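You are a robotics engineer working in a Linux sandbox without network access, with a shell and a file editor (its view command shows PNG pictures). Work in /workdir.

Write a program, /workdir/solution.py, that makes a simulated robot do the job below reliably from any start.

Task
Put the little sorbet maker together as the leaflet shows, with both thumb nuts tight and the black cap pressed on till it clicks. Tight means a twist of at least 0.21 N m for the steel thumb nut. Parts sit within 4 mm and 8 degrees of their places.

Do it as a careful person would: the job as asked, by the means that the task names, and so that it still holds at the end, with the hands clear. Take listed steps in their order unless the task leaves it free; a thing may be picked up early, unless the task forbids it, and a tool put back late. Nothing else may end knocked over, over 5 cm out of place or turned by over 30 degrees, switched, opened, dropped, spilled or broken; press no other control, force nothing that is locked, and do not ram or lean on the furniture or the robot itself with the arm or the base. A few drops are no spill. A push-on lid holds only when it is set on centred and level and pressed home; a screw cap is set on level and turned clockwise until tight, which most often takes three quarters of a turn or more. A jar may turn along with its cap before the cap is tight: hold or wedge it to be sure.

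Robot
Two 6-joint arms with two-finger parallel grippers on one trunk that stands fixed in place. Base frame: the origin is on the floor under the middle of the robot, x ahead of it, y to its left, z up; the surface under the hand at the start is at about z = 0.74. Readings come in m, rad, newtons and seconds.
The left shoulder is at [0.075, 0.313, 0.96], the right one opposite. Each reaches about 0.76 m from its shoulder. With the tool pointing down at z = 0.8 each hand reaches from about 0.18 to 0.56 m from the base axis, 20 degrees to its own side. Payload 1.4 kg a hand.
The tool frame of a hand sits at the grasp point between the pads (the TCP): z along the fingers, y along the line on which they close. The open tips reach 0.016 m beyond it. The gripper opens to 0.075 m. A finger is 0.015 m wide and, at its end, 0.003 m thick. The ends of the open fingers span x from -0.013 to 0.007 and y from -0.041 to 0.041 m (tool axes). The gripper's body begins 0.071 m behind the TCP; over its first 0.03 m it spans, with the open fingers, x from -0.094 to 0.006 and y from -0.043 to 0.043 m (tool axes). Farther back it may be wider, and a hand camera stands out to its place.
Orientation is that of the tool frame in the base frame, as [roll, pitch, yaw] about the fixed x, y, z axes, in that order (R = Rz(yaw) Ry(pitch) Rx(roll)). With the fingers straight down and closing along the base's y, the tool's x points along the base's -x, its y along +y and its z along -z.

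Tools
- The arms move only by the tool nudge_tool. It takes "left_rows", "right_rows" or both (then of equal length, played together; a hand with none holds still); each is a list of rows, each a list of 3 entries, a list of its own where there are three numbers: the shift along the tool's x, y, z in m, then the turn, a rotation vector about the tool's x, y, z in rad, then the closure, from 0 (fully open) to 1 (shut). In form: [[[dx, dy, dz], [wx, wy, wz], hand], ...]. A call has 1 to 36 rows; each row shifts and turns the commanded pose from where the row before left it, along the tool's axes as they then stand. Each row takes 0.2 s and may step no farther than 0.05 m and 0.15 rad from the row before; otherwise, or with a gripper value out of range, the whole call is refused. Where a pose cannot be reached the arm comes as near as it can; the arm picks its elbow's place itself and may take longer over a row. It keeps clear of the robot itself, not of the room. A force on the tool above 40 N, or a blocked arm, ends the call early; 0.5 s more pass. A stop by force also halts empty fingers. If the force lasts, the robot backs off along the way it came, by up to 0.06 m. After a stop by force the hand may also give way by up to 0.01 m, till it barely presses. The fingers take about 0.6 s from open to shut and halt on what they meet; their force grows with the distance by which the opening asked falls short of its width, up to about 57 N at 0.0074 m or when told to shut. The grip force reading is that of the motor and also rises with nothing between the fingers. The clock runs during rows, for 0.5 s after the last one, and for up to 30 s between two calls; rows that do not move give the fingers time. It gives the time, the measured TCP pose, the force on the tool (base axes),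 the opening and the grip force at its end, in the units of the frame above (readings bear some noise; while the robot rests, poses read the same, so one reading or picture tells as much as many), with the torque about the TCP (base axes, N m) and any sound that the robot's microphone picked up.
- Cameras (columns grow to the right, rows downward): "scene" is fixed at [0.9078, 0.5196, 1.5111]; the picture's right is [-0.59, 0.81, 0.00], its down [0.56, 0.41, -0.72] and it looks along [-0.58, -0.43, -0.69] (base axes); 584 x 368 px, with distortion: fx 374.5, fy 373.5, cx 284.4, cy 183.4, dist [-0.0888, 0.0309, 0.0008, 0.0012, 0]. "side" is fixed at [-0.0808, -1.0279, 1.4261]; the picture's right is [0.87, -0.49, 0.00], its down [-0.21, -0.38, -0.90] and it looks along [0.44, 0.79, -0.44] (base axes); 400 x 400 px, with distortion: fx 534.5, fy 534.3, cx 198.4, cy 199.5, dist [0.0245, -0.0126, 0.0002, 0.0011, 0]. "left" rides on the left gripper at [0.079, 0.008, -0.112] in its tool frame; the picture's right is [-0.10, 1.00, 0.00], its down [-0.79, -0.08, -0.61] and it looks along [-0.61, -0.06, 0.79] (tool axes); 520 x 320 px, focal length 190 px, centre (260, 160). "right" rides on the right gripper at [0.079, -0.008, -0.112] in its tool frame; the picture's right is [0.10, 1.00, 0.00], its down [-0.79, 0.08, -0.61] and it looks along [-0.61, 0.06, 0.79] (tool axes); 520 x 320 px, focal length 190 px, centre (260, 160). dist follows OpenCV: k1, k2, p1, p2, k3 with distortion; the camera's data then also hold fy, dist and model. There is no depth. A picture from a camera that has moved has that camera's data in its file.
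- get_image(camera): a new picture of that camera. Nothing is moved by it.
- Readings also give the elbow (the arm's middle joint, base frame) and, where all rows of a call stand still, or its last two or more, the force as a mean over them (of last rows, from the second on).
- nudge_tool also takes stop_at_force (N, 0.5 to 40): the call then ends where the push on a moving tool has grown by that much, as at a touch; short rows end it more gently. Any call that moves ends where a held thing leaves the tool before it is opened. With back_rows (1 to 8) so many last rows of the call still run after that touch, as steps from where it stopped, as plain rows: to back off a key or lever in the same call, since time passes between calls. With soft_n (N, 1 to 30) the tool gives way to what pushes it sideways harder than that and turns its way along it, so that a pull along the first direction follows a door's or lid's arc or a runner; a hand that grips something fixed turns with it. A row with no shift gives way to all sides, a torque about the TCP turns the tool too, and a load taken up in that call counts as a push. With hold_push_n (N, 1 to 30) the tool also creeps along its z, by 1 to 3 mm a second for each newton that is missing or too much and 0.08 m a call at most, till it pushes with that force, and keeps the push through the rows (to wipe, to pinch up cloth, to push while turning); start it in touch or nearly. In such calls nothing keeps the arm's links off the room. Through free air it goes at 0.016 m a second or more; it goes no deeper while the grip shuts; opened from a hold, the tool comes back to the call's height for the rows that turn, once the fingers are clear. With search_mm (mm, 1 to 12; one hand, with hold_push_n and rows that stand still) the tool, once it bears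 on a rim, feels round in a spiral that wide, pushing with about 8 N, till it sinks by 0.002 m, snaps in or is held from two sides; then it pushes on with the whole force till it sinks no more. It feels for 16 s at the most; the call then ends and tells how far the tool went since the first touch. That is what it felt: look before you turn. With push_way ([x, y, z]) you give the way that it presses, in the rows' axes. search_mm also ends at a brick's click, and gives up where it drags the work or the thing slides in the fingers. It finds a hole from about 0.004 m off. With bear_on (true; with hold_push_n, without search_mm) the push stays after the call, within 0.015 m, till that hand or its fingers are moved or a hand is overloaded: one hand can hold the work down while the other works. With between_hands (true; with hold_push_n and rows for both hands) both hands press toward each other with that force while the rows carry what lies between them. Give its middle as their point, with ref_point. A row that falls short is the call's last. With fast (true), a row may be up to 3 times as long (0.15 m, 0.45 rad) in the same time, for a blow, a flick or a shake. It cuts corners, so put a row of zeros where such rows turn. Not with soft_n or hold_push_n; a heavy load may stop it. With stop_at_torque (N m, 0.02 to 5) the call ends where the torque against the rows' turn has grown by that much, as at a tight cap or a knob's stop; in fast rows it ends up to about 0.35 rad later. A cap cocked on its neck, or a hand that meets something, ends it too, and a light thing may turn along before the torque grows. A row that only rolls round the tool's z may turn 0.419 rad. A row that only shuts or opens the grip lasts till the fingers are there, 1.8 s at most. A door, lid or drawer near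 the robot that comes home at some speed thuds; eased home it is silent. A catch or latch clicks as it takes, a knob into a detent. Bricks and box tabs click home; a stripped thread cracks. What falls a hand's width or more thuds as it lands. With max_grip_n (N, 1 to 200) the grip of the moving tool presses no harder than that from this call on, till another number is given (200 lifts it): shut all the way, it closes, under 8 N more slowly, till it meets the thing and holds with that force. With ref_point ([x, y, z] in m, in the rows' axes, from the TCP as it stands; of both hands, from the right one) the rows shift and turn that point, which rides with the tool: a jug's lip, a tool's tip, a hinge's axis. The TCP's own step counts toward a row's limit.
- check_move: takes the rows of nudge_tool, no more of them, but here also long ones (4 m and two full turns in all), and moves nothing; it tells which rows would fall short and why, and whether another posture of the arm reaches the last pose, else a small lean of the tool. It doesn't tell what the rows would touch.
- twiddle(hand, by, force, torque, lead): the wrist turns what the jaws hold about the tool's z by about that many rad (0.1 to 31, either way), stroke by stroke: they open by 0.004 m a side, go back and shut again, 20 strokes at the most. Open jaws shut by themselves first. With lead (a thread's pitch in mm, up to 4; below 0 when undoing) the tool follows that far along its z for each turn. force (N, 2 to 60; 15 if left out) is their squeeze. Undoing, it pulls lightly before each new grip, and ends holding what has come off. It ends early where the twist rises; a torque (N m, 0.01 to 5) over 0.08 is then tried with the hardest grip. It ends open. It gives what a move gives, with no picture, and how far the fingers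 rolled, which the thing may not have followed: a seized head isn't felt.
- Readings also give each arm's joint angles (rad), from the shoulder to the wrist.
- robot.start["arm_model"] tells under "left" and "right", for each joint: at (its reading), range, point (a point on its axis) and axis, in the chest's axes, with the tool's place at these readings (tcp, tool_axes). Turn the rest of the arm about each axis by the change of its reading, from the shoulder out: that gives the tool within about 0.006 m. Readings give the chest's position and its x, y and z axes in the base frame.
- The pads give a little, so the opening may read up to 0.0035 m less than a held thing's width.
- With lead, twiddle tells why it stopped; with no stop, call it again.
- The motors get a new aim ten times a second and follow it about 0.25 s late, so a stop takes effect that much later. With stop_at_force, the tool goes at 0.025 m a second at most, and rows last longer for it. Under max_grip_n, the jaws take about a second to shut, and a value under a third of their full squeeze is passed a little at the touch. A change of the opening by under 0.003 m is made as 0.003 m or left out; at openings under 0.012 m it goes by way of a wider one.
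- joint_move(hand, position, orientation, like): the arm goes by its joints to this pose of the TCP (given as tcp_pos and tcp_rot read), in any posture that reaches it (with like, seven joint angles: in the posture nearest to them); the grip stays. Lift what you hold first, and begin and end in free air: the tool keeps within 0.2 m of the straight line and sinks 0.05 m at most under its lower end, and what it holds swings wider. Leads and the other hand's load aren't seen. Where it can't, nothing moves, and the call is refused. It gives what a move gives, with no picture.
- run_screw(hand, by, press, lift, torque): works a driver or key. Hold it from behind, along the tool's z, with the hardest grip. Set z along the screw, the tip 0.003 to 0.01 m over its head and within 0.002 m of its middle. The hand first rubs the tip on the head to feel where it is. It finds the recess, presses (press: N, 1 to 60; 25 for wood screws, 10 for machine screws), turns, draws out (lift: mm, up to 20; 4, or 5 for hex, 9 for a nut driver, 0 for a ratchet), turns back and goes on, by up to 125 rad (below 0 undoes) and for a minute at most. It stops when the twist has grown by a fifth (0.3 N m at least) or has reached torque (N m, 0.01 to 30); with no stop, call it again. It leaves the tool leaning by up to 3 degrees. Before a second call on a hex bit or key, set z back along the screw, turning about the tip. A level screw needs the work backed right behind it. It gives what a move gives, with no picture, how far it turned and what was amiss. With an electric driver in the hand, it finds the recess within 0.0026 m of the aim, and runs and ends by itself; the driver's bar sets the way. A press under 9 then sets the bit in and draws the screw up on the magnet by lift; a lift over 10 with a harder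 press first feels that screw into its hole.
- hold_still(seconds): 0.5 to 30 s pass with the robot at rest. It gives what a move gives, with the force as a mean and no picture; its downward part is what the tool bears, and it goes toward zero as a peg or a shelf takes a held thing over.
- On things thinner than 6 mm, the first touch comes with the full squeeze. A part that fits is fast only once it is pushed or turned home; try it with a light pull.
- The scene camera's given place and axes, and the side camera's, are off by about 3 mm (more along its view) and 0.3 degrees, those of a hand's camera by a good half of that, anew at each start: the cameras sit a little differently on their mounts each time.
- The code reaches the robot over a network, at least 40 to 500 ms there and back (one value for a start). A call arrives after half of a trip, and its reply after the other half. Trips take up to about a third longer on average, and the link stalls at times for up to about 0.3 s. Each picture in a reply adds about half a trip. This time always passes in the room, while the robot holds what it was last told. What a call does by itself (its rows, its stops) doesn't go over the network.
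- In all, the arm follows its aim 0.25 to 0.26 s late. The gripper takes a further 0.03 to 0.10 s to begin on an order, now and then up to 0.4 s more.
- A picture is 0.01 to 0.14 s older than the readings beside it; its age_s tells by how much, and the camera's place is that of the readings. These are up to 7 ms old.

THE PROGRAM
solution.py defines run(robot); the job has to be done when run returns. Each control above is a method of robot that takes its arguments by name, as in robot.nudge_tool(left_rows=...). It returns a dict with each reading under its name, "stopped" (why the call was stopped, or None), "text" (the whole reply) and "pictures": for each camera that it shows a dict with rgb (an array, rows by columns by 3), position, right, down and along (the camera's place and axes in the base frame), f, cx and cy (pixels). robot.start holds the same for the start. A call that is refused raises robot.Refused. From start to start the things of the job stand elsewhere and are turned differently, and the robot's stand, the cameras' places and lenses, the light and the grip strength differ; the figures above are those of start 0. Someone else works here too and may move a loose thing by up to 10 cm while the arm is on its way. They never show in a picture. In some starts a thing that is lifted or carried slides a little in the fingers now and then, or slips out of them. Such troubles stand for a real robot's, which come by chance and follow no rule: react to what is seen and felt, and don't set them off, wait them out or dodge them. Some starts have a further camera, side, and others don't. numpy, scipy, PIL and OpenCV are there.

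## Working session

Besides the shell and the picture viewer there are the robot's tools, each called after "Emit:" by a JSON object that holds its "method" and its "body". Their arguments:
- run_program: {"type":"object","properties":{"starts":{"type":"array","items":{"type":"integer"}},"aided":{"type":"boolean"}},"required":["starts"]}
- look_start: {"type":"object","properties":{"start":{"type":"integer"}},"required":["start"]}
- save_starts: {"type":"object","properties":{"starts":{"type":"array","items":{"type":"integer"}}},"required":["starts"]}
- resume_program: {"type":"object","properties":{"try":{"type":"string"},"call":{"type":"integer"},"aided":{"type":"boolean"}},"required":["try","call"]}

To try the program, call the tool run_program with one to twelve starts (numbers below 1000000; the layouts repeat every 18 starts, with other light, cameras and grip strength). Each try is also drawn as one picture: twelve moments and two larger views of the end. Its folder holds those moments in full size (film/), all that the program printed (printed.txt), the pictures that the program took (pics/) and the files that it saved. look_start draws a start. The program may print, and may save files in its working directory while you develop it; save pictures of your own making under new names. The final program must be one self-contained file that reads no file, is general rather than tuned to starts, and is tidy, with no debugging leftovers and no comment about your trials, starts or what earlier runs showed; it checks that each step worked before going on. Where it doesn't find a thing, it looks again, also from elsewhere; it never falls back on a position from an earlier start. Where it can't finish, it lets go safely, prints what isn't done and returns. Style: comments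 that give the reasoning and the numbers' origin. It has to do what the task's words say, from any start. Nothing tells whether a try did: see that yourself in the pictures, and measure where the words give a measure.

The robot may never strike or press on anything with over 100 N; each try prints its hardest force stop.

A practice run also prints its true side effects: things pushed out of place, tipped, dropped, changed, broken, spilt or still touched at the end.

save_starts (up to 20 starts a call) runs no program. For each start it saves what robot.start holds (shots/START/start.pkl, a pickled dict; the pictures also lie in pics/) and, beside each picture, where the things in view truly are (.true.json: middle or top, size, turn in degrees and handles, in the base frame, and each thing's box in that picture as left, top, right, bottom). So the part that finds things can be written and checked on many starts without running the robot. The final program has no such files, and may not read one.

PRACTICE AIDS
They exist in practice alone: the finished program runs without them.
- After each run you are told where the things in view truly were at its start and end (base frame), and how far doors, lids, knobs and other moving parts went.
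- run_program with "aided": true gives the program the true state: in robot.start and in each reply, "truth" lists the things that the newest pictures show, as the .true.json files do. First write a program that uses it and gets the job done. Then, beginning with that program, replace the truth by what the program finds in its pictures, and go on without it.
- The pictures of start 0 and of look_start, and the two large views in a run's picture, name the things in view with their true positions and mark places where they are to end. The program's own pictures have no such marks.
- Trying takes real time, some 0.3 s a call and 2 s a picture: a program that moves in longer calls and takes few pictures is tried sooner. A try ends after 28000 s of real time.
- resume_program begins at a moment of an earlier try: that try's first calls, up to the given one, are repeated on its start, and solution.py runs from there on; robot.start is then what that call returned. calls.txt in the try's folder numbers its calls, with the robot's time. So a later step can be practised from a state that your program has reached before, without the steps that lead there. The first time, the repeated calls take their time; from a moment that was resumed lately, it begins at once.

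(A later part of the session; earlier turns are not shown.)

```bash
cd /workdir && cat src/k_job.py | sed -n 400,760p
```

```text
    def measure(self, views, body, expected, lean, guesses):
        """Fit a part together with the pail and its contents; returns the guess that fits clearly better, if any."""
        pail, others = self.part(PAIL), self.but(body, *self.assembled)
        views[1].spread = 2 * VIEW_SPREAD
        better = reconsider(views, body, guesses, self.assembled + others)
        if better is not None:
            body.pose = expected = better
        views[1].spread = LOOSE_VIEW
        bodies = self.loosen(body, expected, [0.002] * 3 + [lean] * 3)
        old = [b.pose for b in bodies]  #dbg
        cameras = fit(views, bodies, others, trust=0.1)
        for b, o in zip(bodies, old): print('  measured', b.shape.name, fmt(difference(b.pose, o)), round(b.score, 2), round(b.seen), fmt(difference(inv(pail.pose) @ b.pose, np.eye(4))) if b is not pail else (fmt(b.position), fmt(tilt(b.pose)), fmt(views[1].rest)), 'SWITCHED' * (b is body and better is not None)) if b.seen > 10 else 0  #dbg
        record(views, bodies, others, cameras)  #dbg
        if pail.score < 0.38:
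            pail.lost = True
            raise Trouble("the pail is not where it was")
        return better

    def measure_held(self, arm):
        """See how the part sits in the fingers, in which it may have slid."""
        views, body = self.watch(arm), arm.held
        tool = views[0].tool
        # A small part's lean hardly shows, so it is taken to change less.
        lean = 0.012 if body.shape in (NUT, CAP, LID) else 0.02
        # A long slide is followed up in several goes.
        for _ in range(3):
            slid = self.measure(views, body, tool @ arm.first_grip, lean, tool @ slides(body.shape) @ arm.grip)
            arm.grip = inv(tool) @ body.pose
            if slid is not None:
                arm.first_grip = inv(tool) @ slid
            if body.score > 0.65:
                break

    def check_seat(self, fitting, body):
        """See that a part that was let go sits right."""
        step, views = fitting.step, self.watch(fitting.arm)
        if step.pinned:
            body.pose = make_pose(fitting.at(PAIL, step.height)[:3, 3], body.pose[:3, :3])
        x, y, yaw = grid([step.play + MM] * 2 + [0.005 * (body.shape.folds > 0)], 0.5 * MM).T
        guesses = shift(np.c_[x, y, 0 * x]) @ fitting.at(PAIL, step.height) @ spin(2, yaw * (30 if step.keyed else 100))
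        self.measure(views, body, body.pose, 0.04, guesses)
        body.lost = body.score < 0.35
        if body.lost or not self.adopt(body, step):
            body.lost = body.score < 0.5 or step.pinned
            raise Trouble(f"the {body.shape.name} does not sit right")

    def adopt(self, body, step):
        """Tells if a part is in its seat; if so, it is from now on fitted as riding on the pail."""
        rest = inv(self.part(PAIL).pose) @ body.pose
        miss = min((difference(rest, seat) for seat in step.seats), key=lambda miss: norm(miss[3:]))
        off, lean = norm(miss[:2]), norm(miss[3:] * [1, 1, step.keyed])
        print('  adopt?', fmt(miss)) if off < 0.03 else 0  #dbg
        # What is round a pin cannot be off it, however it seems to sit. Another part that has caught on
        # something is 7 mm high at the least; the crank sags by 4 degrees.
        if not (off < 0.008 and -0.011 < miss[2] < 0.0045 and lean < 25 * DEG if step.pinned
                else off < step.play + 0.003 and abs(miss[2]) < 0.0035 and lean < 7.5 * DEG):
            return False
        position = step.seats[0, :3, 3] + np.r_[miss[:2], 0] * step.play / max(off, step.play)
        if body.shape is NUT and miss[2] < -0.003:      # it has been screwed on already
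            position[2] = max(rest[2, 3], BRIDGE_TOP * MM)
        body.expected = make_pose(position, rest[:3, :3]) if body.shape is CRANK else upright(position, heading(rest))
        lean = 0.015 if body.shape is CRANK else 0.002
        body.base, body.spread = self.part(PAIL), [0.3 * MM + 0.25 * step.play] * 2 + [0.4 * MM, lean, lean, 0.02]
        body.pose, self.seated[step] = body.base.pose @ body.expected, body
        self.assembled.append(body)
        # What goes over the dasher's shaft pulls it to within a millimetre of its own middle.
        if body.shape in (LID, BRIDGE, CRANK):
            dasher = self.part(DASHER)
            dasher.expected = upright(np.r_[apply(body.expected, HUB * EZ)[:2], FLOOR[DASHER] * MM], heading(dasher.expected))
            dasher.spread = [0.7 * MM] * 2 + dasher.spread[2:]
        return True

    # ---- Fitting a part ----
    def enter(self, fitting, shape, height, play):
        """Bring the held part past one entry; tells if that worked."""
        arm = fitting.arm
        if fitting.above(shape, height) > 0.025:
            arm.run(arm.straight(fitting.hand(shape, height + HOVER + 0.012)))
        if not play:
            if fitting.step.entries[0][:2] == (shape, height):
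                self.arrive(arm, fitting.hand(shape, height + HOVER), 0.012 * EZ)
            return fitting.sink(shape, height) or fitting.feel_for(shape, height)
        for _ in range(2):
            self.arrive(arm, fitting.hand(shape, height + HOVER), 0.012 * EZ)
            self.measure_held(arm)
            fitting.trim(shape, height, 0.5 * play)
            went_in = fitting.dip(shape, height) or fitting.feel_for(shape, height)
            if fitting.on_pin() if fitting.step.pinned else went_in:
                return True
        return False

    def seat(self, fitting):
        """Bring the held part through all entries onto its seat; tells if that worked."""
        if not all(self.enter(fitting, *entry) for entry in fitting.step.entries):
            return False
        if fitting.lower() or fitting.step.pinned:
            return True
        # It may only seem to be high, having slid in the fingers; or it may need a wiggle.
        self.measure_held(fitting.arm)
        if fitting.above(PAIL, fitting.step.height) > 0.0035:
            fitting.rub(PAIL, fitting.step.height)
        return fitting.lower()

    def place(self, move, step):
        """Carry the held part over its place, lower it into it, let go and check it."""
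        arm, fitting = move.arm, Fitting(self, move, step)
        self.park(self.other(arm))
        self.approach(arm, arm.reach(fitting.hand(PAIL, step.top)), fitting.pail)
        self.go(arm, arm.reach(fitting.hand(PAIL, step.top)))
        arm.resync()
        for _ in range(2):
            self.bring_observer(fitting)
            self.measure_held(arm)
            if self.seat(fitting):
                return self.check_seat(fitting, self.release(arm, move.width + SLACK))
            self.lift(arm, fitting.hand(PAIL, step.top))
        raise Trouble(f"the {step.shape.name} does not go in")

    def screw(self, step):
        """Run a nut down its stud and tighten it."""
        nut = self.seated[step]
        move = plan_strokes(self.arms, self.full_room, nut, nut.base.pose @ shift(*nut.expected[:2, 3], BRIDGE_TOP * MM))
        if not move.arm:
            raise DeadEnd("neither hand can turn a nut")
        self.reach_for(move)
        # After a trouble the count may rest on the nut's height in pictures, which is up to 3 turns off.
        arm, strokes = move.arm, Strokes(move, 3 if step in self.begun else 0.15)
        self.begun.add(step)
        strokes.run()
        arm.freeze()
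        arm.play_rows(arm.rows([arm.goal] * 2) + arm.finger_rows(move.opening))
        arm.run(strokes.arc(move.sweep / 2, 0.14))
        arm.withdraw(hover_height(nut, arm.target) * EZ)
        if strokes.to_go > 2.5:
            nut.lost = True
            raise Trouble("a nut is tight before it is down")
        nut.expected[2, 3] = BRIDGE_TOP * MM

    def snapped(self):
        return any(word in sound for arm in self.arms for sound in arm.sounds for word in ("snap", "click"))

    def press(self, cap):
        """Push the cap down with shut fingers, harder and harder, till it snaps on."""
        move = plan_press(self.arms, self.full_room, cap)
        if not move.arm:
            raise DeadEnd("neither hand can press on the cap")
        self.reach_for(move)
        arm, force = move.arm, 0
        arm.run(arm.straight(shift(0, 0, -0.006) @ arm.target, 0.002))
        arm.freeze()
        arm.load, touch = np.r_[fingertip(arm.pose), 0], arm.pose
        print('  touch', fmt(apply(arm.pose, arm.load[:3]) - apply(cap.pose, CAP.high * EZ)), move.bend, move.push)  #dbg
        # The arm's flex shifts the readings by 0.4 mm a newton; more than that is a slip.
        while (force < HARDEST_PRESS and arm.force[2] < 35 and not self.snapped()
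               and norm(difference(arm.pose, touch)[:3]) < (6 + 0.45 * force) * MM):
            arm.run([arm.goal] * 4, np.outer(force + np.arange(1, 5), move.push))
            force += 4
            print('  press', force, fmt(difference(arm.pose, touch)), fmt(arm.force, 1))  #dbg
        arm.run([arm.goal] * 6, np.outer(force * np.linspace(0.8, 0, 6), move.push))
        arm.withdraw(LIFT * EZ)
        if not self.snapped():
            cap.lost = True
            raise Trouble("the cap has not clicked")

    def square_up(self):
        """Tells if the crank is still square to the bridge after the work on the cap; if not, turns it back."""
        pail, crank = self.part(PAIL), self.part(CRANK)
        arm = min(self.arms, key=lambda arm: norm(arm.pose[:3, 3] - crank.position))
        self.park(self.other(arm))
        views = self.lookouts(arm, apply(crank.pose, CRANK.middle), self.room(arm), 40)
        for view in best_views(views, crank, self.but(crank), 1):
            self.travel(arm, view.q)
        views = [self.look(arm)]
        self.sighted(views, pail)

        def turned(angle):
            return shift(crank.position) @ spin(2, angle) @ shift(-crank.position) @ crank.pose

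        crank.pose, _ = search(views, CRANK, turned(np.arange(-30, 31, 1.5) * DEG), grid([0.002, 0.002, 0], MM), self.but(crank))
        self.sighted(views, crank)
        crank.expected, off = inv(pail.pose) @ crank.pose, wrap(heading(crank.pose) - heading(pail.pose), 90 * DEG)
        print('  crank off', round(off / DEG, 1))  #dbg
        # At 4 degrees the crank's middle is half of the allowed 4 mm off.
        if abs(off) < 4 * DEG:
            return True
        knob = [pinch for pinch in holds(CRANK) if pinch[0] == 22 * MM]
        move = plan_move(self.arms, self.full_room, crank, knob, LIFT, turned(np.array([-off])), LIFT, 0.0)
        if not move.arm:
            raise DeadEnd("neither hand can turn the crank square")
        self.reach_for(move)
        arm = move.arm
        arm.play_rows(arm.finger_rows(0), max_grip_n=10)
        arm.run(arm.within_reach(turned(np.linspace(0, -off, 6)) @ move.hand, arm.play))
        arm.freeze()
        arm.play_rows(arm.rows([arm.goal]) + arm.finger_rows(move.opening))
        arm.withdraw(hover_height(crank, arm.target) * EZ)
        return False

    # ---- Choosing what to do next ----
    def lift_for(self, body, step):
        """How far a part has to be lifted; one that has caught in the pail must go back past all entries."""
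        x, y, z = apply(inv(self.part(PAIL).pose), body.position)
        return max(LIFT, step.top - z) if np.hypot(x, y) < 0.075 or z > 0.1 else LIFT

    def move_to(self, body, step, goals, leeway, rise=LIFT):
        return plan_move(self.arms, self.full_room, body, holds(body.shape), self.lift_for(body, step), goals, rise, leeway)

    def spots(self, body, lean, count):
        return itertools.islice(free_spots(body.shape, lean, self.part(BENCH), self.but(body)), count)

    def stops(self, body, last):
        """Lists of poses in which to set a part down on its way: standing, or still lying but turned."""
        if last:
            yield from self.spots(body, standing(body.shape), 14)
        if tilt(body.pose) > 10 * DEG:
            # The hand can stand a part up if that tips its top away from the shoulder.
            for poses in self.spots(body, body.pose, 14):
                shoulder = min(SHOULDER.values(), key=lambda shoulder: norm(shoulder - poses[0, :3, 3]))
                toward = unit(poses[:, :2, 2]) @ unit((shoulder - poses[0, :3, 3])[:2]) > np.cos(20 * DEG)
                if toward.any():
                    yield poses[toward]

    def tip_over(self, body, step):
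        """A move that tips a part so far that it falls on its next side; failing that, one to a handier spot."""
        # Over the table the hand can tip by 90 degrees at most; a nut falls from 63 degrees on, the others sooner.
        leans = body.pose @ spin(0, np.array([80, 72, 0] if step.pinned else [50, -50, 35, -35, 0]) * DEG)
        moves = (self.move_to(body, step, poses, 3 * MM) for lean in leans for poses in self.spots(body, lean, 4))
        return next((move for move in moves if move.arm), Move())

    def first_move(self, body, step, detours, leeway=0.0):
        """The first move of the best way to the seat with so many stops on the table."""
        if overturned(body):
            return self.tip_over(body, step) if detours == 2 else Move()
        if not detours:
            return self.move_to(body, step, self.part(PAIL).pose @ step.seats, leeway, step.top - step.height)
        best, start, turns = Move(), body.pose, symmetries(body.shape)
        for poses in self.stops(body, last=detours == 1):
            while len(poses) and (move := self.move_to(body, step, poses, leeway)).arm:
                body.pose = move.goal
                cost, body.pose = move.cost + self.first_move(body, step, detours - 1).cost, start
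                if cost < best.cost:
                    best = dataclasses.replace(move, cost=cost)
                # Next, the headings that differ from this one by 30 degrees or more.
                poses = poses[(poses[:, :3, 0] @ (move.goal @ turns)[:, :3, 0].T).max(1) < np.cos(20 * DEG)]
            if best.arm:
                break
        return best

    def move_held(self, arm, goals, rise):
        """The best move to one of the goals with the hold that the arm has."""
        opening, hand = arm.opening + SLACK, inv(arm.grip)
        costs = setting_costs(self.full_room(arm, opening, [arm.held]), hand[None], goals, rise)[0]
        return Move(costs.min(), arm, arm.held, arm.opening, opening, hand, goals[costs.argmin()]) if costs.min() < np.inf else Move()

    def move_aside(self, arm):
        """A move that puts the held part on the table: standing, or else as it lay before."""
        moves = (self.move_held(arm, poses, LIFT)
                 for lean in (standing(arm.held.shape), self.taken) for poses in self.spots(arm.held, lean, 30))
        return next((move for move in moves if move.arm), Move())

    def find_lost(self, step):
        """Look for the lost things that are in the way or are needed now; returns the parts at hand for the step."""
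        if step in self.seated and self.seated[step].lost:
            body = self.seated.pop(step)
            self.assembled.remove(body)
            body.base = None
        bodies = [body for body in self.things if body.shape is step.shape and body not in self.assembled]
        for body in self.things:
            if body.lost and (body.shape in TALL or body in bodies and step not in self.seated):
                self.locate(body)
        return bodies

    def advance(self, step, keep_hold):
        """Make one move toward the end of a step; tells if that is reached."""
        bodies = self.find_lost(step)
        for arm in self.arms:
            if arm.held:
                onward = self.move_held(arm, self.part(PAIL).pose @ step.seats, step.top - step.height)
                aside = Move() if keep_hold and onward.arm else self.move_aside(arm)
                if not (aside.arm or onward.arm):
                    raise DeadEnd(f"there is no room to set the {step.shape.name} down")
                self.set_down(aside) if aside.arm else self.place(onward, step)
                return False
        if step in self.seated or any(self.adopt(body, step) for body in bodies):
            if step.shape is NUT:
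                self.screw(step)
            if step.shape is CAP and not self.snapped():
                self.press(self.seated[step])
            return step.shape is not CAP or self.square_up()
        # The part goes straight to its seat if it can, else by way of the table; a tight squeeze comes last.
        for leeway, detours in itertools.product((0, 3 * MM), range(3)):
            move = min((self.first_move(body, step, detours, leeway) for body in bodies), key=lambda move: move.cost)
            if move.arm:
                break
        else:
            raise DeadEnd(f"no way was found to take the {step.shape.name}")
        self.take(move, step)
        self.set_down(move) if detours else self.place(move, step)
        return False

    def back_off(self):
        """After a trouble: open empty fingers, and raise the hands straight up out of the work."""
        for arm in self.arms:
            if arm.held and arm.opening < EMPTY:
                arm.held.pose = arm.pose @ arm.grip
                arm.held.lost, arm.held, arm.load = True, None, NO_LOAD
            arm.freeze()
            if not arm.held and arm.closure > 0.9:
                arm.play_rows(arm.rows([arm.goal]) + arm.finger_rows(arm.opening + SLACK))
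            room = self.room(arm)
            lowest = apply(arm.pose, room.hand[:, :3])[:, 2].min()
            path = arm.solve(line(arm.target, shift(0, 0, max(self.ceiling() + 0.01 - lowest, 0)) @ arm.target), arm.play)
            arm.follow(list(itertools.takewhile(lambda q: joint_room(q) > 0.02 and room.gap(q)[0] > -0.01, path)))

    def do(self, step):
        """Work at a step till it is done; after a trouble, go on from how things then are."""
        keep_hold, reason = False, f"the {step.shape.name} cannot be held right"
        for arm in self.arms:
            arm.sounds.clear()
        for _ in range(14):
            try:
                if self.advance(step, keep_hold):
                    return
            except Trouble as trouble:
                print("Trouble:", trouble, 't', max(a.reply['t'] for a in self.arms))  #dbg
                # If only the pail has moved, the hold on the part is as good as before.
                reason, keep_hold = trouble, self.part(PAIL).lost
                self.back_off()
        raise DeadEnd(reason)

    def finish(self):
        """Leave the work with the hands empty and clear of it."""
        for arm in sorted(self.arms, key=lambda arm: arm.held is None):
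            with contextlib.suppress(Trouble, self.robot.Refused):
                if arm.held and (move := self.move_aside(arm)).arm:
                    self.set_down(move)
            with contextlib.suppress(Trouble, self.robot.Refused):
                self.park(arm)


def run(robot):
    robot = Recorder(robot)  #dbg
    job, undone = Job(robot), list(STEPS)
    try:
        job.survey()
        checkpoint(job, 'survey')  #dbg
        while undone:
            job.do(undone[0])
            checkpoint(job, f'{8 - len(undone)}{undone[0].shape.name}')  #dbg
            undone.pop(0)
    except (Trouble, DeadEnd, robot.Refused) as reason:
        print(f"Stopped, as {reason}. Not done: {'; '.join(step.text for step in undone)}.")
    except Exception: print(_tb.format_exc())  #dbg
    if job.things:
        job.finish()
    final(job)  #dbg
```

```bash
cd /workdir && cat src/j_scene.py
```

```text
# ----------------------------------------------------------------------------
# The scene: moving about in it, looking at it and keeping track of its things.
# ----------------------------------------------------------------------------
# Postures of the left arm (the right one mirrors them). The survey's were picked so that their pictures cover
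# the table and together pin down the arm's errors; the hand stays above everything that can stand there.
MIRROR = {"left": np.ones(6), "right": np.array([-1, 1, 1, 1, -1, -1])}
PARK = np.array([0.95, -0.15, 0.1, 1.2, 0.0, 0.0])
SURVEY = np.array([[-0.05, 0.08, 0.03, 1.38, -0.26, 0.05], [-0.44, 0.17, 0.22, 1.28, 0.86, 0.44],
                   [-0.60, 0.31, 0.04, 1.35, 0.68, 1.42], [-0.55, 0.59, -0.57, 0.98, -0.44, 1.59],
                   [-0.27, -0.47, 0.69, 0.72, 0.39, 1.47], [-0.24, -0.79, 0.28, 1.32, -0.11, 1.43],
                   [-0.18, -0.59, 0.72, 0.73, -0.01, -0.35], [-0.86, 0.73, -0.97, 1.37, 0.21, 0.02],
                   [-0.81, 0.50, -0.44, 1.25, 0.03, -0.63], [-0.76, 0.32, -0.21, 1.28, -0.11, -1.09],
                   [-0.30, -0.14, 0.82, -0.17, -0.79, -1.19], [0.82, 0.38, -0.07, 1.38, -0.67, -1.46]])
# Before anything is found: as high as the tallest part, and as the leaflets beyond x = 0.52 m.
UNSEEN = Body(Shape("unseen").slab((180, 900), (-800, 800), (700, 945)).slab((520, 900), (-800, 800), (700, 1010)),
              np.eye(4))


# The part of the table on which things may lie (x, y).
AREA = np.array([0.19, -0.6]), np.array([0.66, 0.6])
# A part that seems to lean by less than this (degrees) stands upright; small parts' fits are the least sure.
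LEAST_LEAN = {PAIL: 5, CAN: 5, DASHER: 5, LID: 5, BRIDGE: 2, NUT: 8, CAP: 10}


def arm_as_body(arm):
    """What an arm hides from the other hand's camera."""
    frames, cube = arm.frames, grid([1, 1, 1], 1)
    shape = Shape("arm").slab((-82, -6), (-36, 36), (-210, -105)).slab((-6, 108), (-24, 24), (-146, -96))
    for corners in gripper_corners(arm.opening):
        shape.block((corners[:, None] + 1.5 * MM * cube).reshape(-1, 3))
    joints = np.vstack([frames[2:5, :3, 3], apply(frames[4], WRIST_MOTOR[1])])
    for link in itertools.pairwise(apply(inv(frames[6]), joints)):
        shape.block((np.array(link)[:, None] + 0.033 * cube).reshape(-1, 3))
    return Body(shape, frames[6])


def set_upright(body):
    if tilt(body.pose) < LEAST_LEAN.get(body.shape, 0) * DEG:
        middle = shift(body.shape.middle)
        body.pose = upright((body.pose @ middle)[:3, 3], heading(body.pose)) @ inv(middle)


def slab(centre, reach, top):
    """A square of the table's space in which something may stand."""
    return Body(Shape("slab").slab(*[(-reach / MM, reach / MM)] * 2, (0, top / MM)), shift(*centre[:2], 0))


def top_of(bodies):
    return max(apply(body.pose, body.shape.hull)[:, 2].max() for body in bodies)


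def align(view, body, others, reach=0.012):
    """The shift across the line of sight that puts body's edges on those in the picture."""
    sight = unit(apply(body.pose, body.shape.middle) - view.camera[:3, 3])
    right = unit(np.cross(view.camera[:3, 1], sight))
    pose, _ = search([view], body.shape, [body.pose], grid([reach] * 2, 0.7 * MM) @ [right, np.cross(sight, right)], others)
    return pose[:3, 3] - body.position


def register(view, bodies, others=()):
    """Correct a camera's pose by bodies whose places are known; far from the survey's postures it is some mm off."""
    shown = [visible_edges(view, body, [*bodies, *others])[3].sum() for body in bodies]
    if max(shown) > 60:
        view.set_camera(shift(-align(view, bodies[np.argmax(shown)], [*bodies, *others])) @ view.camera)
    fixed = [Body(body.shape, body.pose, [1e-5] * 6) for body in bodies]
    view.spread = LOOSE_VIEW
    view.set_camera(*fit([view], fixed, others, (4, 3, 2, 1.5, 1), trust=0.1))


class Scene:
    def __init__(self, robot):
        self.robot = robot
        self.arms = [Arm(robot, side) for side in SHOULDER]
        self.rng = np.random.default_rng(0)
        self.things = []
        self.assembled = []         # the pail and what is in it or on it
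        self.hazards = [UNSEEN]     # where something may stand that has not been found
        self.last_view = {}

    def other(self, arm):
        return self.arms[arm is self.arms[0]]

    def part(self, shape):
        return next(body for body in self.things if body.shape is shape)

    def but(self, *bodies):
        """All other things, with the held ones where the hands now have them."""
        for arm in self.arms:
            if arm.held:
                arm.held.pose = arm.pose @ arm.grip
        return [body for body in self.things if body not in bodies]

    def room(self, arm, opening=None, without=(), postures=None):
        """The space for arm with the fingers at opening, while the other arm stays or takes these postures."""
        other = self.other(arm)
        centres, radii = arm_balls(joint_frames(other.side, np.array(postures or [other.q])), hand_balls(other.opening))
        big = radii > 0.01
        return Room(arm, self.but(arm.held, *without) + self.hazards, arm.opening if opening is None else opening,
                    apply(arm.grip, arm.held.shape.skin()) if arm.held and arm.held not in without else None,
                    (centres[:, big].reshape(-1, 3), np.tile(radii[big], len(centres))))

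    def full_room(self, arm, opening, without):
        """The space that arm will have once the other one is parked."""
        return self.room(arm, opening, without, [PARK * MIRROR[self.other(arm).side]])

    def ceiling(self):
        """The height of the tallest thing that stands loose."""
        return top_of(self.but(self.part(BENCH), *(arm.held for arm in self.arms)))

    def overhead(self, arm, q):
        """Postures over q in which the hand and its load are above all loose things, the least changed first."""
        room, frames = self.room(arm), arm.true_frames(q, 0.0)
        across = frames[1, :3, 1]
        changes = sorted(itertools.product(range(-5, 6), range(3)), key=lambda change: np.hypot(*change))
        hands = np.array([moved(frames[6], np.r_[0.06 * back * np.cross(EZ, across), 10 * DEG * lean * across])
                          for lean, back in changes])
        lowest = (apply(hands, room.hand[:, :3])[..., 2] - room.hand[:, 3]).min(1)
        hands[:, 2, 3] += np.maximum(self.ceiling() + 0.02 - lowest, 0)
        postures = arm.solve(hands)
        postures = postures[joint_room(postures) > 0.05]
        return postures[room.gap(postures) > 0.012]

    def go(self, arm, *stops):
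        """Go through postures by clear ways; between the inner ones, above all loose things."""
        corners = [arm.goal]
        for k, q in enumerate(stops):
            room = self.room(arm)
            if 0 < k < len(stops) - 1:
                room.bodies.append(slab([0.98, 0], 0.8, self.ceiling()))
            if np.abs(q - corners[-1]).max() > 0.002:
                corners += room.route(corners[-1], q, self.rng)
        stopped = arm.glide(corners[1:])
        if stopped or np.abs(arm.goal - arm.q).max() > 0.08:
            arm.relax()
            raise Trouble(f"the {arm.side} arm did not get where it was sent ({stopped})")
        arm.learn()

    def travel(self, arm, q):
        """Go up, across and down to q, as someone may have moved a thing into any lower way."""
        self.go(arm, *([*self.overhead(arm, end), end][0] for end in (arm.goal, q)), q)

    def park(self, arm):
        """Take an arm out of the way; with a part in it, the hand stays over the table."""
        q = PARK * MIRROR[arm.side]
        if arm.held:
            q[0] *= 0.1
            q = [*self.overhead(arm, q), q][0]
        if np.abs(arm.goal - q).max() > 0.01:
            self.travel(arm, q)
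            arm.resync()

    def look(self, arm):
        view = self.last_view[arm] = View(arm, self.robot.get_image(camera=arm.side)["pictures"][arm.side])
        view.blockers = [arm_as_body(self.other(arm))]
        arm.q = view.q
        return view

    def imagine(self, arm, q):
        """The view that the arm's camera would have in a posture; it has no picture."""
        view = copy.copy(self.last_view[arm])
        view.q, view.colour, view.spread = q, None, VIEW_SPREAD
        view.place(np.zeros(6))
        return view

    def lookouts(self, arm, centre, room, count, farthest=0.36):
        """Views that the arm's camera could have of centre, from postures drawn at random."""
        # The wrist is bent no farther than in the survey, where the calibration holds.
        q = self.rng.uniform([-1.5, -1.0, -1.0, -0.4, -1.0, -1.7], [1.5, 1.3, 1.2, 1.42, 1.0, 1.7], (30000, 6))
        x, y, z = apply(inv(forward(arm.side, q) @ arm.mount()), centre[None])[:, 0].T
        # The gripper covers the picture's lower middle.
        q = q[(z > 0.13) & (z < farthest) & (np.abs(x) < 0.6 * z) & (y < -0.1 * z) & (y > -0.6 * z)][:500]
        views, blockers = [self.imagine(arm, posture) for posture in q[room.gap(q) > 0.02][:count]], [arm_as_body(self.other(arm))]
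        for view in views:
            view.blockers = blockers
        return views

    def shift_with(self, body, pose):
        """Give body a new pose; the pail takes all that is in it along."""
        body.pose = pose
        for each in self.assembled:
            if each.base is body:
                each.pose = pose @ each.expected

    def sighted(self, views, body):
        """Fit a thing anew to close views, if they show enough of it."""
        others = self.but(body)
        pose, _ = search(views, body.shape, [body.pose], grid([0.01, 0.01, 0], 0.5 * MM), others)
        lean = 0.004 if tilt(body.pose) < 0.02 else 0.04
        new = Body(body.shape, pose, [0.003, 0.003, 0.001, lean, lean, 0.08])
        fit(views, [new], others, trust=0.2)
        print('  sighted', body.shape.name, fmt(difference(new.pose, body.pose)), round(new.score, 2), round(new.seen))  #dbg
        record(views, [new], others)  #dbg
        if new.seen > 12 + 150 * body.shape.size:
            # Few of a large thing's edges fit by chance; of a small one's, up to 40 per cent do.
            if new.score < (0.33 if body.shape in TALL else 0.42):
                body.lost = True
                raise Trouble(f"the {body.shape.name} is not where it was")
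            set_upright(new)
            self.shift_with(body, new.pose)

    def approach(self, arm, q, body):
        """Look down from over q, to see that body and the tall things near it are still where they were."""
        options, shown = [*self.overhead(arm, q), q][:20], []
        for posture in options:
            view = self.imagine(arm, posture)
            view.blockers = [Body(arm.held.shape, view.tool @ arm.grip)] if arm.held else []
            shown.append(visible_edges(view, body, self.but(body, arm.held))[3].sum())
        self.travel(arm, options[np.argmax(shown >= 0.6 * np.max(shown))])
        view = self.look(arm)
        self.sighted([view], body)
        for thing in self.but(body, arm.held, *self.assembled[1:]):
            if thing.shape in TALL and norm(thing.position - body.position) < 0.3:
                self.sighted([view], thing)
        return view

    def look_over(self, low, high, count, views, known):
        """Take count more pictures of a part of the table, each of what the others have shown least."""
        middle = np.r_[(low + high) / 2, TABLE + 0.012]
        cells = middle + grid(np.r_[(high - low) / 2, 0], max(0.02, (high - low).max() / 30))

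        def shown(view):
            away = view.camera[:3, 3] - cells
            return in_sight(view, cells, known) * np.sqrt(np.abs(unit(away)[:, 2])) * np.minimum(0.18 / norm(away), 1) ** 2

        for arm in self.arms:
            self.park(arm)
        taken, sight = [], 0.08 + sum(shown(view) for view in views) + np.zeros(len(cells))
        options = [view for arm in self.arms if not arm.held for centre in cells[self.rng.choice(len(cells), 4)]
                   for view in self.lookouts(arm, centre, self.room(arm), 20)]
        gains = [shown(view) for view in options]
        for _ in range(min(count, len(options))):
            # Pictures from nearly the same place add little.
            fresh = [min([1] + [norm(view.camera[:3, 3] - old.camera[:3, 3]) / 0.12 for old in taken]) for view in options]
            k = np.argmax(np.log1p(gains / sight).sum(1) * fresh)
            sight += gains[k]
            taken.append(options[k])
        for arm in self.arms:
            for view in sorted((view for view in taken if view.arm is arm), key=lambda view: view.q[5]):
                self.park(self.other(arm))
                self.travel(arm, view.q)
                views.append(self.look(arm))
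                register(views[-1], known)

    def locate(self, body):
        """Find a thing anew: where it was, then round there, then all over the table."""
        group, shape = self.assembled if body.shape is PAIL else [body], body.shape
        others, centre, views = self.but(*group, *(arm.held for arm in self.arms)), body.position[:2], []
        known = [other for other in others if not other.lost]
        # What is in the pail hides some of its edges.
        sure = SURE[shape] * (0.85 if len(group) > 1 else 1)

        def seek(middle, reach, count, guess):
            low, high = np.clip([middle - reach, middle + reach], *AREA)
            self.look_over(low, high, count, views, known)
            best = refine(views, shape, guess, others, 0.012, 0.15)
            best.score *= min(1, 0.3 + tinted(views, best))
            if best.score < sure + DOUBT:
                elsewhere = find(Plan(views, *np.clip([low - 0.1, high + 0.1], *AREA)), shape, others)
                best = max(best, elsewhere, key=lambda each: each.score)
            print('  locate', shape.name, reach, fmt(difference(best.pose, body.pose)), round(tilt(best.pose) / DEG), best.score)  #dbg
            record(views, [best], others)  #dbg
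            return best

        # Till it is found, the arms keep above all places that it may have been moved to.
        self.hazards = [slab(centre, 0.1 + norm((shape.high - shape.low)[:2]) / 2, min(top_of(group), TABLE + 0.02 + shape.size))]
        try:
            # The more of the table has been seen, the less sure a find needs to be.
            for reach, count, share in ((0.02, 3, 1), (0.13, 4, 0.95), (0.2, 5, 0.9), (1.0, 12, 0.9), (1.0, 12, 0.8)):
                found = seek(centre, reach, count, body.pose)
                if 0.75 * sure < found.score < sure + DOUBT:
                    found = seek(apply(found.pose, shape.middle)[:2], 0.02, 3, found.pose)
                if found.score > share * sure:
                    if shape in (CAN, CAP) and tilt(found.pose) > 45 * DEG:
                        self.look_over(*(apply(found.pose, shape.middle)[:2] + [[-0.02], [0.02]]), 4, views, known)
                        found.pose = either_way(views, found, others)
                    set_upright(found)
                    twins = found.pose @ symmetries(shape)
                    self.shift_with(body, min(twins, key=lambda T: norm(difference(T, body.pose)[3:])))
                    body.lost = False
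                    return
        finally:
            self.hazards = []
        raise DeadEnd(f"the {shape.name} is nowhere to be seen")

    def survey(self):
        """Calibrate the arms and find the bench and all the parts."""
        for arm in self.arms:
            if arm.pose[2, 3] < 0.99:
                arm.follow(arm.straight(shift(0, 0, 1.0 - arm.pose[2, 3]) @ arm.target))
            self.go(arm, PARK * MIRROR[arm.side])
            arm.resync()
        views = []
        for arm in self.arms:
            for q in SURVEY:
                self.go(arm, q * MIRROR[arm.side])
                views.append(self.look(arm))
            self.go(arm, PARK * MIRROR[arm.side])
        tracks = calibrate(self.arms, views)
        plan, found = Plan(views, *AREA), []
        for shape in (BENCH, PAIL, CAN, LID, DASHER):
            found.append(find(plan, shape, found))
        level(self.arms, views, tracks, [body for body in found if body.score > 0.8 * SURE[body.shape]])
        self.things, self.hazards, self.assembled = found, [], [found[1]]
        plan = Plan(views, *AREA)
        for shape in (BRIDGE, CRANK, CAP, NUT, NUT):
            self.things.append(find(plan, shape, self.things))
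        for body in self.things:
            set_upright(body)
            print(body.shape.name, body.position.round(4), round(heading(body.pose) / DEG), round(tilt(body.pose) / DEG), round(body.score, 2))  #dbg
            body.lost = body.score < SURE[body.shape] and body.shape is not BENCH
        # What cannot be found now may show once the tall parts are out of the way.
        for body in self.things:
            with contextlib.suppress(Trouble, DeadEnd):
                if body.lost:
                    self.locate(body)
```

```bash
cd /workdir && cat src/c_arm.py src/h_plan.py
```

```text
# ----------------------------------------------------------------------------
# One arm: its readings, its calibration and the rows that move it.
# ----------------------------------------------------------------------------
# How far a moving joint trails its command, and half the play of its gear
# (rad); both measured by moving single joints to and fro under the camera.
FRICTION_LAG = np.array([5.0, 10.0, 10.0, 8.0, 7.5, 5.0]) * 1e-3
GEAR_PLAY = np.array([2.8, 0.65, 0.3, 0.2, 0.8, 0.8]) * 1e-3
# The joints' springiness (N m/rad), from how far they sag under the parts' weights.
STIFFNESS = np.array([80, 80, 80, 10, 10, 10])
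# Half the play that the arm's own weight takes up, and the torque (N m) that it needs for that.
WEIGHT_PLAY = np.array([0, 5.0, 0, 2.0, 1.6, 0]) * 1e-3
PLAY_TORQUE = np.array([1, 0.3, 1, 0.08, 0.08, 1])
# Unknowns of the calibration: joint offsets, sag per N m, the place of the arm's foot and that of the camera
# on its mount. Their expected values and spreads are from fits to some thousand pictures in all postures.
OFFSET, SAG, FOOT, MOUNT = (slice(6 * i, 6 * i + 6) for i in range(4))
ERROR_MEAN = np.r_[[0, 0, -1, 0, 0, 0], [0, 0.8, 1.05, 4.2, 10.5, 45], [3, 0, -1, 0, -17, 0], [0] * 6] * 1e-3
ERROR_SPREAD = np.r_[[7, 7, 7, 45, 25, 50], [0.001, 0.15, 0.4, 0.5, 1, 10], [11, 3, 3, 3, 6, 3],
                     [1.6, 1.6, 1.6, 2, 2, 6]] * 1e-3
FULL_OPENING = 0.075
EMPTY = 2.5 * MM    # the fingers close farther than this only on nothing; on the can's round wall they read 4 mm


def camera_pose(picture):
    u, _, vt = np.linalg.svd(np.array([picture[axis] for axis in ("right", "down", "along")]).T)
    return make_pose(picture["position"], u @ vt)


def camera_mount(side):
    """The hand camera's pose in the tool frame, as the readings have it."""
    sign = 1 if side == "left" else -1
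    R = Rotation.from_euler("xyz", [-37.77, 0, 90 + sign * 5.6], degrees=True).as_matrix()
    return make_pose([0.079, sign * 0.0077, -0.1124], R)


class Arm:
    def __init__(self, robot, side):
        self.robot, self.side = robot, side
        self.errors = ERROR_MEAN.copy()
        self.way = np.zeros(6)      # each joint's last direction of travel, -1 to 1
        self.play = np.zeros(6)     # where each gear stands in its play, -1 to 1
        self.bias = np.zeros(6)     # command less reading, apart from friction
        self.skew = np.zeros(6)     # the camera's reading less the tool's, which is constant in the base frame
        self.closure, self.load = 0.0, NO_LOAD
        self.held = self.grip = None    # the body in the fingers, and its pose in the tool frame
        self.first_grip = None          # that pose as it was when they closed, or after the body slid in them
        self.sounds = []
        self.read(robot.start)
        self.aim = forward(side, self.q)    # the commanded pose, which no reading tells
        self.goal = self.q.copy()           # the joint angles that the command should give

    def read(self, reply):
        side = self.side
        R = Rotation.from_euler("xyz", reply[side + "_tcp_rot"]).as_matrix()
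        self.q = inverse(side, make_pose(reply[side + "_tcp_pos"], R))
        self.opening = reply[side + "_opening"]
        self.force = np.array(reply[side + "_ft_force"])
        self.torque = np.array(reply[side + "_ft_torque"])
        self.sounds.append(str(reply.get("heard")))
        self.reply = reply
        extra = [l for l in reply.get('text', '').split('\n') if l and (not l.startswith(('t:', 'left', 'right', 'chest')) or l.startswith(('left hand', 'right hand')))]  #dbg
        if reply is not self.robot.start and (extra or reply['stopped']): print('   >>', reply['t'], reply['stopped'], extra, [k for k in reply if not k.startswith(('left', 'right', 'chest', 'stopped', 'text', 't', 'pictures', 'real'))])  #dbg

    def angles(self, camera):
        """The joint readings that go with a reading of the camera's pose, which is less noisy than the tool's."""
        return inverse(self.side, moved(camera, -self.skew) @ inv(camera_mount(self.side)))

    def true_frames(self, q, play):
        """Joint frames with the calibration's corrections applied."""
        e = self.errors
        torque = gravity_torque(joint_frames(self.side, q))
        frames = joint_frames(self.side, q + e[OFFSET] + e[SAG] * torque - GEAR_PLAY * play
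                              + WEIGHT_PLAY * np.tanh(torque / PLAY_TORQUE))
        foot = shift(SHOULDER[self.side])
        return moved(foot, e[FOOT]) @ inv(foot) @ frames

    def mount(self):
        return moved(camera_mount(self.side), self.errors[MOUNT])

    @property
    def frames(self):
        return self.true_frames(self.q, self.play)

    @property
    def pose(self):
        """Where the TCP truly is."""
        return self.frames[6]

    @property
    def target(self):
        """Where the TCP was last sent."""
        return self.true_frames(self.goal, self.play)[6]

    def solve(self, T, play=0.0):
        """The joint readings at which the TCP truly is at T; NaN out of reach."""
        q = inverse(self.side, T)
        for _ in range(3):
            q = inverse(self.side, forward(self.side, q) @ inv(self.true_frames(q, play)[..., 6, :, :]) @ T)
        return q

    def reach(self, T):
        """As solve, for poses that the arm has to reach."""
        q = self.solve(T, self.play)
        if not joint_room(q).min() > 0:
            raise Trouble(f"the {self.side} arm cannot reach where it has to go")
        return q

    def within_reach(self, poses, play):
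        """The joint path through those of the poses that the arm reaches."""
        path = self.solve(poses, play)
        fine = joint_room(path) > 0.03      # the commands lie up to 0.02 rad beyond the path
        if fine.mean() < 0.5:
            raise Trouble(f"the {self.side} arm cannot reach where it has to go")
        return path[fine]

    def command(self, q, push=0.0):
        """The pose to ask for, so that the joints come to rest at q and push with this force at the load's centre."""
        frames = self.true_frames(q, 0.0)
        # The robot makes up for the weight of its links, but not for what the hand holds.
        torque = (push - self.load[3] * GRAVITY) @ jacobian(frames, apply(frames[6], self.load[:3]))[:3]
        return forward(self.side, np.clip(q + self.bias + FRICTION_LAG * self.way + torque / STIFFNESS, Q_MIN, Q_MAX))

    def rows(self, path, push=0.0):
        """Rows that lead the joints through path."""
        rows = []
        for q, pushing in zip(path, np.broadcast_to(push, (len(path), 3))):
            change = q - self.goal
            self.way = np.clip(self.way + change / 0.003, -1, 1)
            self.play = np.clip(self.play + change / GEAR_PLAY, -1, 1)
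            self.goal = q
            for aim in line(self.aim, self.command(q, pushing), 0.048, 0.145):
                # The robot rounds the rows; rounded here already, they add up to a known pose.
                step = difference(inv(self.aim) @ aim, np.eye(4))
                step = np.r_[step[:3].round(4), step[3:].round(3)]
                rows.append([step[:3].tolist(), step[3:].tolist(), float(self.closure)])
                self.aim = self.aim @ moved(np.eye(4), step)
        return rows

    def finger_rows(self, opening):
        """A row that only moves the fingers; it lasts till they are there."""
        self.closure = float(np.clip(1 - opening / FULL_OPENING, 0, 1))
        return [[[0.0] * 3, [0.0] * 3, self.closure]]

    def play_rows(self, rows, **options):
        """Returns why the rows were stopped early, if they were."""
        for first in range(0, len(rows), 36):
            self.read(self.robot.nudge_tool(**{self.side + "_rows": rows[first:first + 36]}, **options))
            # A row that is out of reach ends the call too, but only the reply's text tells of it.
            if stopped := self.reply["stopped"] or ("out of reach" if "out of reach" in self.reply["text"] else None):
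                self.relax()
                return stopped
        # Friction and light touches keep a joint off its goal by some hundredths of a radian at most.
        if np.abs(self.goal - self.q).max() > 0.15:
            self.relax()
            return "held back"
        return "emptied" if self.held and self.opening < EMPTY else None

    def follow(self, path, push=0.0, **options):
        """Play a joint path, 0.2 s a point."""
        return self.play_rows(self.rows(path, push), **options)

    def run(self, path, push=0.0):
        """Play a joint path on which nothing should stop the arm."""
        if stopped := self.follow(path, push):
            raise Trouble(f"the {self.side} arm was {stopped}")

    def relax(self):
        """Command the hand to where it is; after a stop the robot has changed the command in a way of its own."""
        self.freeze()
        self.aim = self.command(self.goal)
        self.resync()

    def learn(self):
        """In free air, take a little of what the joints still miss into the next commands; most of it is chance."""
        self.bias += 0.1 * np.clip(self.goal - self.q, -0.015, 0.015)

    def resync(self):
        """Make sure of the commanded pose: unlike the rows, joint_move takes it as a whole."""
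        angles = Rotation.from_matrix(self.aim[:3, :3]).as_euler("xyz")
        with contextlib.suppress(self.robot.Refused):
            self.read(self.robot.joint_move(hand=self.side, position=self.aim[:3, 3].tolist(),
                                            orientation=angles.tolist(), like=self.reply[self.side + "_joint angles"]))

    def glide(self, corners, pace=0.13):
        """Straight joint moves from corner to corner, each begun and ended gently."""
        path = [self.goal]
        for q in corners:
            n = int(np.ceil(np.abs(q - path[-1]).max() / pace)) + 3
            speeds = np.minimum(np.minimum(np.arange(n) + 0.7, np.arange(n)[::-1] + 0.3) / 2.5, 1)
            path += list(path[-1] + np.outer(np.cumsum(speeds) / speeds.sum(), q - path[-1]))
        return self.follow(path[1:])

    def freeze(self):
        """Command the joints to where they are, so that friction holds those that are not moved next."""
        self.goal, self.way = self.q.copy(), np.zeros(6)

    def straight(self, T, step=0.008):
        """The joint path on which the TCP goes straight from its target to T."""
        return self.reach(line(self.target, T, step, 6 * step))

    def withdraw(self, way):
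        """Shift the hand by way, or as far along it as the arm reaches."""
        path = self.solve(line(self.target, shift(way) @ self.target, 0.008), self.play)
        self.run(list(itertools.takewhile(lambda q: joint_room(q) > 0.01, path)))

# ----------------------------------------------------------------------------
# Keeping clear of things. The arm is a set of balls: rows of x, y, z, radius.
# ----------------------------------------------------------------------------
FAR = 0.04          # clearance beyond this is not told apart
# The trunk's beam, its mast and the two arms' feet, as check_move shows them, with 8 mm to spare.
TRUNK = Shape("trunk").slab((-300, 158), (-545, 545), (0, 860)).slab((-200, -10), (-85, 85), (0, 2000))
for _y in (-300, 300):
    TRUNK.slab((0, 116), (_y - 56, _y + 56), (800, 1008))
WRIST_MOTOR = np.outer([0.035, 0.064], EZ)     # the motor of the wrist's yaw stands out along its axis
OTHER_ARM_GAP = 0.04    # the robot stops an arm that comes this near the other


def hand_balls(opening):
    """The fingers as points, then the gripper's body, its motor and the camera on its rod (tool frame)."""
    balls = []
    for z in np.r_[16, 11, 6, 0, -7:-70:-10.3] * MM:
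        x0, x1, thick = (np.interp(-z, -FINGER[:, 0], FINGER[:, k]) for k in (1, 2, 3))
        # Far from the tips an error in the hand's lean tells more, so they get some room.
        balls += [[x, side * (opening / 2 + y), z, max(-0.06 * z, 0)] for side in (1, -1) for y in (0, thick)
                  for x in np.linspace(x0, x1, 2 + int((x1 - x0) / 0.016))]
    balls += [[x, y, -0.087, 0.023] for x in np.linspace(-0.078, -0.006, 4) for y in (-0.028, 0, 0.028)]
    balls += [[-0.044, 0, z, 0.038] for z in (-0.115, -0.14, -0.166)]
    balls += [[x, 0, -0.125, 0.014] for x in (0, 0.02, 0.04, 0.06)] + [[0.084, 0, -0.12, 0.026]]
    return np.array(balls)


def link_centres(frames, first, count):
    """Points along the link that starts at a joint."""
    share = np.linspace(0, 1, count)[:, None]
    return frames[..., first, None, :3, 3] * (1 - share) + frames[..., first + 1, None, :3, 3] * share


def arm_balls(frames, hand):
    """Centres and radii of the hand's balls and then of the wrist's, the forearm's and the upper arm's."""
    links = [apply(frames[..., 4, :, :], WRIST_MOTOR), link_centres(frames, 3, 3), link_centres(frames, 2, 8),
             link_centres(frames, 1, 8)]
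    return np.concatenate([apply(frames[..., 6, :, :], hand[:, :3])] + links, -2), np.r_[hand[:, 3], [0.042] * 21]


def gap_to(bodies, centres, radii, table=True):
    """The least gap between balls (..., n, 3) and bodies or the table."""
    gaps = np.minimum(centres[..., 2] - TABLE * table - radii, FAR)
    reach = np.broadcast_to(radii, gaps.shape)
    for body in bodies:
        back = inv(body.pose)
        own = (centres.reshape(-1, 3) @ back[:3, :3].T + back[:3, 3]).reshape(centres.shape)
        near = np.maximum(body.shape.low - own, own - body.shape.high).max(-1) < reach + FAR
        if near.any():
            gaps[near] = np.minimum(gaps[near], body.shape.distance(own[near]) - reach[near])
    return gaps.min(-1)


class Room:
    """The space that one arm has, among some bodies and the other arm in some postures."""

    def __init__(self, arm, bodies, opening, carried=None, other=None):
        self.arm, self.bodies = arm, bodies
        self.hand = hand_balls(opening)
        if carried is not None:
            self.hand = np.vstack([np.c_[carried, np.zeros(len(carried))], self.hand])
        self.other = other

    def gap(self, q):
        """Clearance (m) of each posture in q; below zero where it collides."""
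        q = np.atleast_2d(q)
        if len(q) == 0:
            return np.zeros(0)
        centres, radii = arm_balls(self.arm.true_frames(q, 0.0), self.hand)
        gaps = gap_to(self.bodies, centres[:, :-8], (radii + 0.005 * (radii > 0.01))[:-8])
        # The robot judges its own body by its readings; it lets the wrist come 8 mm nearer than the hand.
        frames = joint_frames(self.arm.side, q)
        centres = arm_balls(frames, self.hand)[0]
        gaps = np.minimum(gaps, gap_to([Body(TRUNK, np.eye(4))], centres[:, :-8], (radii - 0.008 * (radii > 0.04))[:-8]))
        # Only the hand's outlying parts can meet the own arm.
        tips = np.linalg.norm(self.hand[:, :3] - [-0.044, 0, -0.166], axis=1) > 0.11
        some = np.flatnonzero(tips)[::-3]
        own = norm(centres[:, some, None] - centres[:, None, -16:]) - radii[some, None] - radii[-16:]
        gaps = np.minimum(gaps, own.min((1, 2)))
        if self.other is not None:
            some = np.flatnonzero((radii > 0.01) | (np.arange(len(radii)) % 8 == 0))
            low, high = centres.min((0, 1)) - 0.15, centres.max((0, 1)) + 0.15
            for centre, radius in zip(*self.other):
                if np.all((centre > low) & (centre < high)):
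                    apart = (norm(centres[:, some] - centre) - radii[some]).min(1) - radius
                    gaps = np.minimum(gaps, apart - OTHER_ARM_GAP + 0.005)
        return gaps

    def route(self, start, goal, rng, wanted=0.018):
        """Joint corners of a clear way, by two random trees grown toward each other."""
        ends = np.array([start, goal])
        end_gaps = self.gap(ends)

        def clear(a, b):
            # Near a tight start or goal the way may be as tight as they are.
            path = np.linspace(a, b, 2 + int(np.abs(b - a).max() / 0.025))
            needed = (end_gaps - 0.002 + 0.03 * np.abs(path[:, None] - ends).max(2)).min(1)
            return np.all(self.gap(path) >= np.minimum(needed, wanted))

        if clear(start, goal):
            return [goal]
        trees = [[[start]], [[goal]]]   # each node is kept as the way that leads to it
        for attempt in range(1500):
            mine, theirs = trees[attempt % 2], trees[1 - attempt % 2]
            sample_q = np.clip(start + rng.random() * (goal - start) + rng.normal(0, 0.45, 6), Q_MIN + 0.1, Q_MAX - 0.1)
            way = min(mine, key=lambda w: norm(w[-1] - sample_q))
            q = way[-1] + (sample_q - way[-1]) * min(1, rng.uniform(0.15, 0.7) / norm(sample_q - way[-1]))
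            if not clear(way[-1], q):
                continue
            mine.append(way + [q])
            rest = min(theirs, key=lambda w: norm(w[-1] - q))
            if clear(q, rest[-1]):
                corners = mine[-1] + rest[::-1] if attempt % 2 == 0 else rest + mine[-1][::-1]
                short = [0]
                while short[-1] < len(corners) - 1:
                    short.append(next(k for k in range(len(corners) - 1, short[-1], -1)
                                      if k == short[-1] + 1 or clear(corners[short[-1]], corners[k])))
                return [corners[k] for k in short[1:]]
        raise Trouble("no clear way was found")
```

```bash
cd /workdir && W=190 ./L 026_start115 "locate can" 30
```

```text
  locate can 0.02 [-4.6 70.6 0.1 0.8 -4.8 20.2] 0 0.7737074066132662
can left 0.8 width 2.0 pitch 30 30 sweep 0 t 189.9
Trouble: the left arm cannot reach where it has to go t 208.2
can left 1.3 width 2.0 pitch 30 30 sweep 0 t 209.3
   arrive [-1.7 0.1 -6.2 8.2 9.3 -2.1] [-1.9 9.9 2.2 0.3 -1.1 -0.1] [-0.3 1.7 -2.2 1.2 0.4 -1.2]
   arrive [-1.2 1 -5.9 11.1 10.3 0.4] [-0.7 12.4 -4.4 7.1 0.7 -0.6] [-0.1 0.7 -2.4 1.1 0.5 -1.2]
   arrive [-1 0.5 -4 6 3.7 -2.2] [-1.1 2.7 8.6 -4.1 0.8 1.8] [0 -0.6 -2 0.4 0.5 -1.2]
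  at pick [0.9 -0.4 4.6] [0.3 -0.6 4.8 -0.4 -1 2.4]
  closed [2.1 0.5 4.2 -6.9 -1.3 2.8] 0.0035 53.1
  lifted [0.8 -0.8 6.7 -16.4 -7.6 0.3] 0.0035 [-8.4 7.2 -5.8]
SABOTAGE high
Trouble: the left arm cannot reach where it has to go t 227.7
  set down [321.4 -120 740] -15 0
can left 0.2 width 2.0 pitch 30 30 sweep 0 t 241.9
   arrive [0.4 -0.2 1.7 -4.3 1.7 1.9] [2 -2.7 -1.4 0.8 -3.2 -1.6] [0.3 0.9 -2.5 0.3 -0.3 -0.3]
  at pick [-0.5 -0.9 -1.4] [0.2 0.4 -0.2 -4.8 1.6 1.8]
  closed [-0.9 0.8 -0.5 -4.9 3.3 4.9] 0.0039 53.8
  lifted [0.2 -1.8 -2.8 -0.7 6.1 -0] 0.0039 [-1 0.8 -5.1]
  observer options 60 [ 1.04  0.27  0.85 -0.24 -0.41 -1.65] [-145.8 -163.3 202.3] 1.1
   arrive [0.4 -0.7 2 -4.1 -10.1 -1.1] [-1.6 -7.5 5.8 -9 2.3 0.6] [0.2 -0.6 -0.1 -0.2 -1.8 0.3]
    trim [[-1.7 1]] [7.2]
    trim [[-1.5 1.1]] [7.6]
    trim [[-1.1 0.1]] [8]
    trim [[2.5 -1.6]] [9.6]
    trim [[2 -1.6]] [9.7]
    trim [[0.8 -0.9]] [9.1]
    trim [[2.4 -2.4]] [9.9]
    trim [[0.9 0]] [9.3]
    trim [[1.4 -1.4]] [9.3]
  dip pail 31.0 [[-2.6 0.5 -5]] [-4.3 2.7 -2.9]
```

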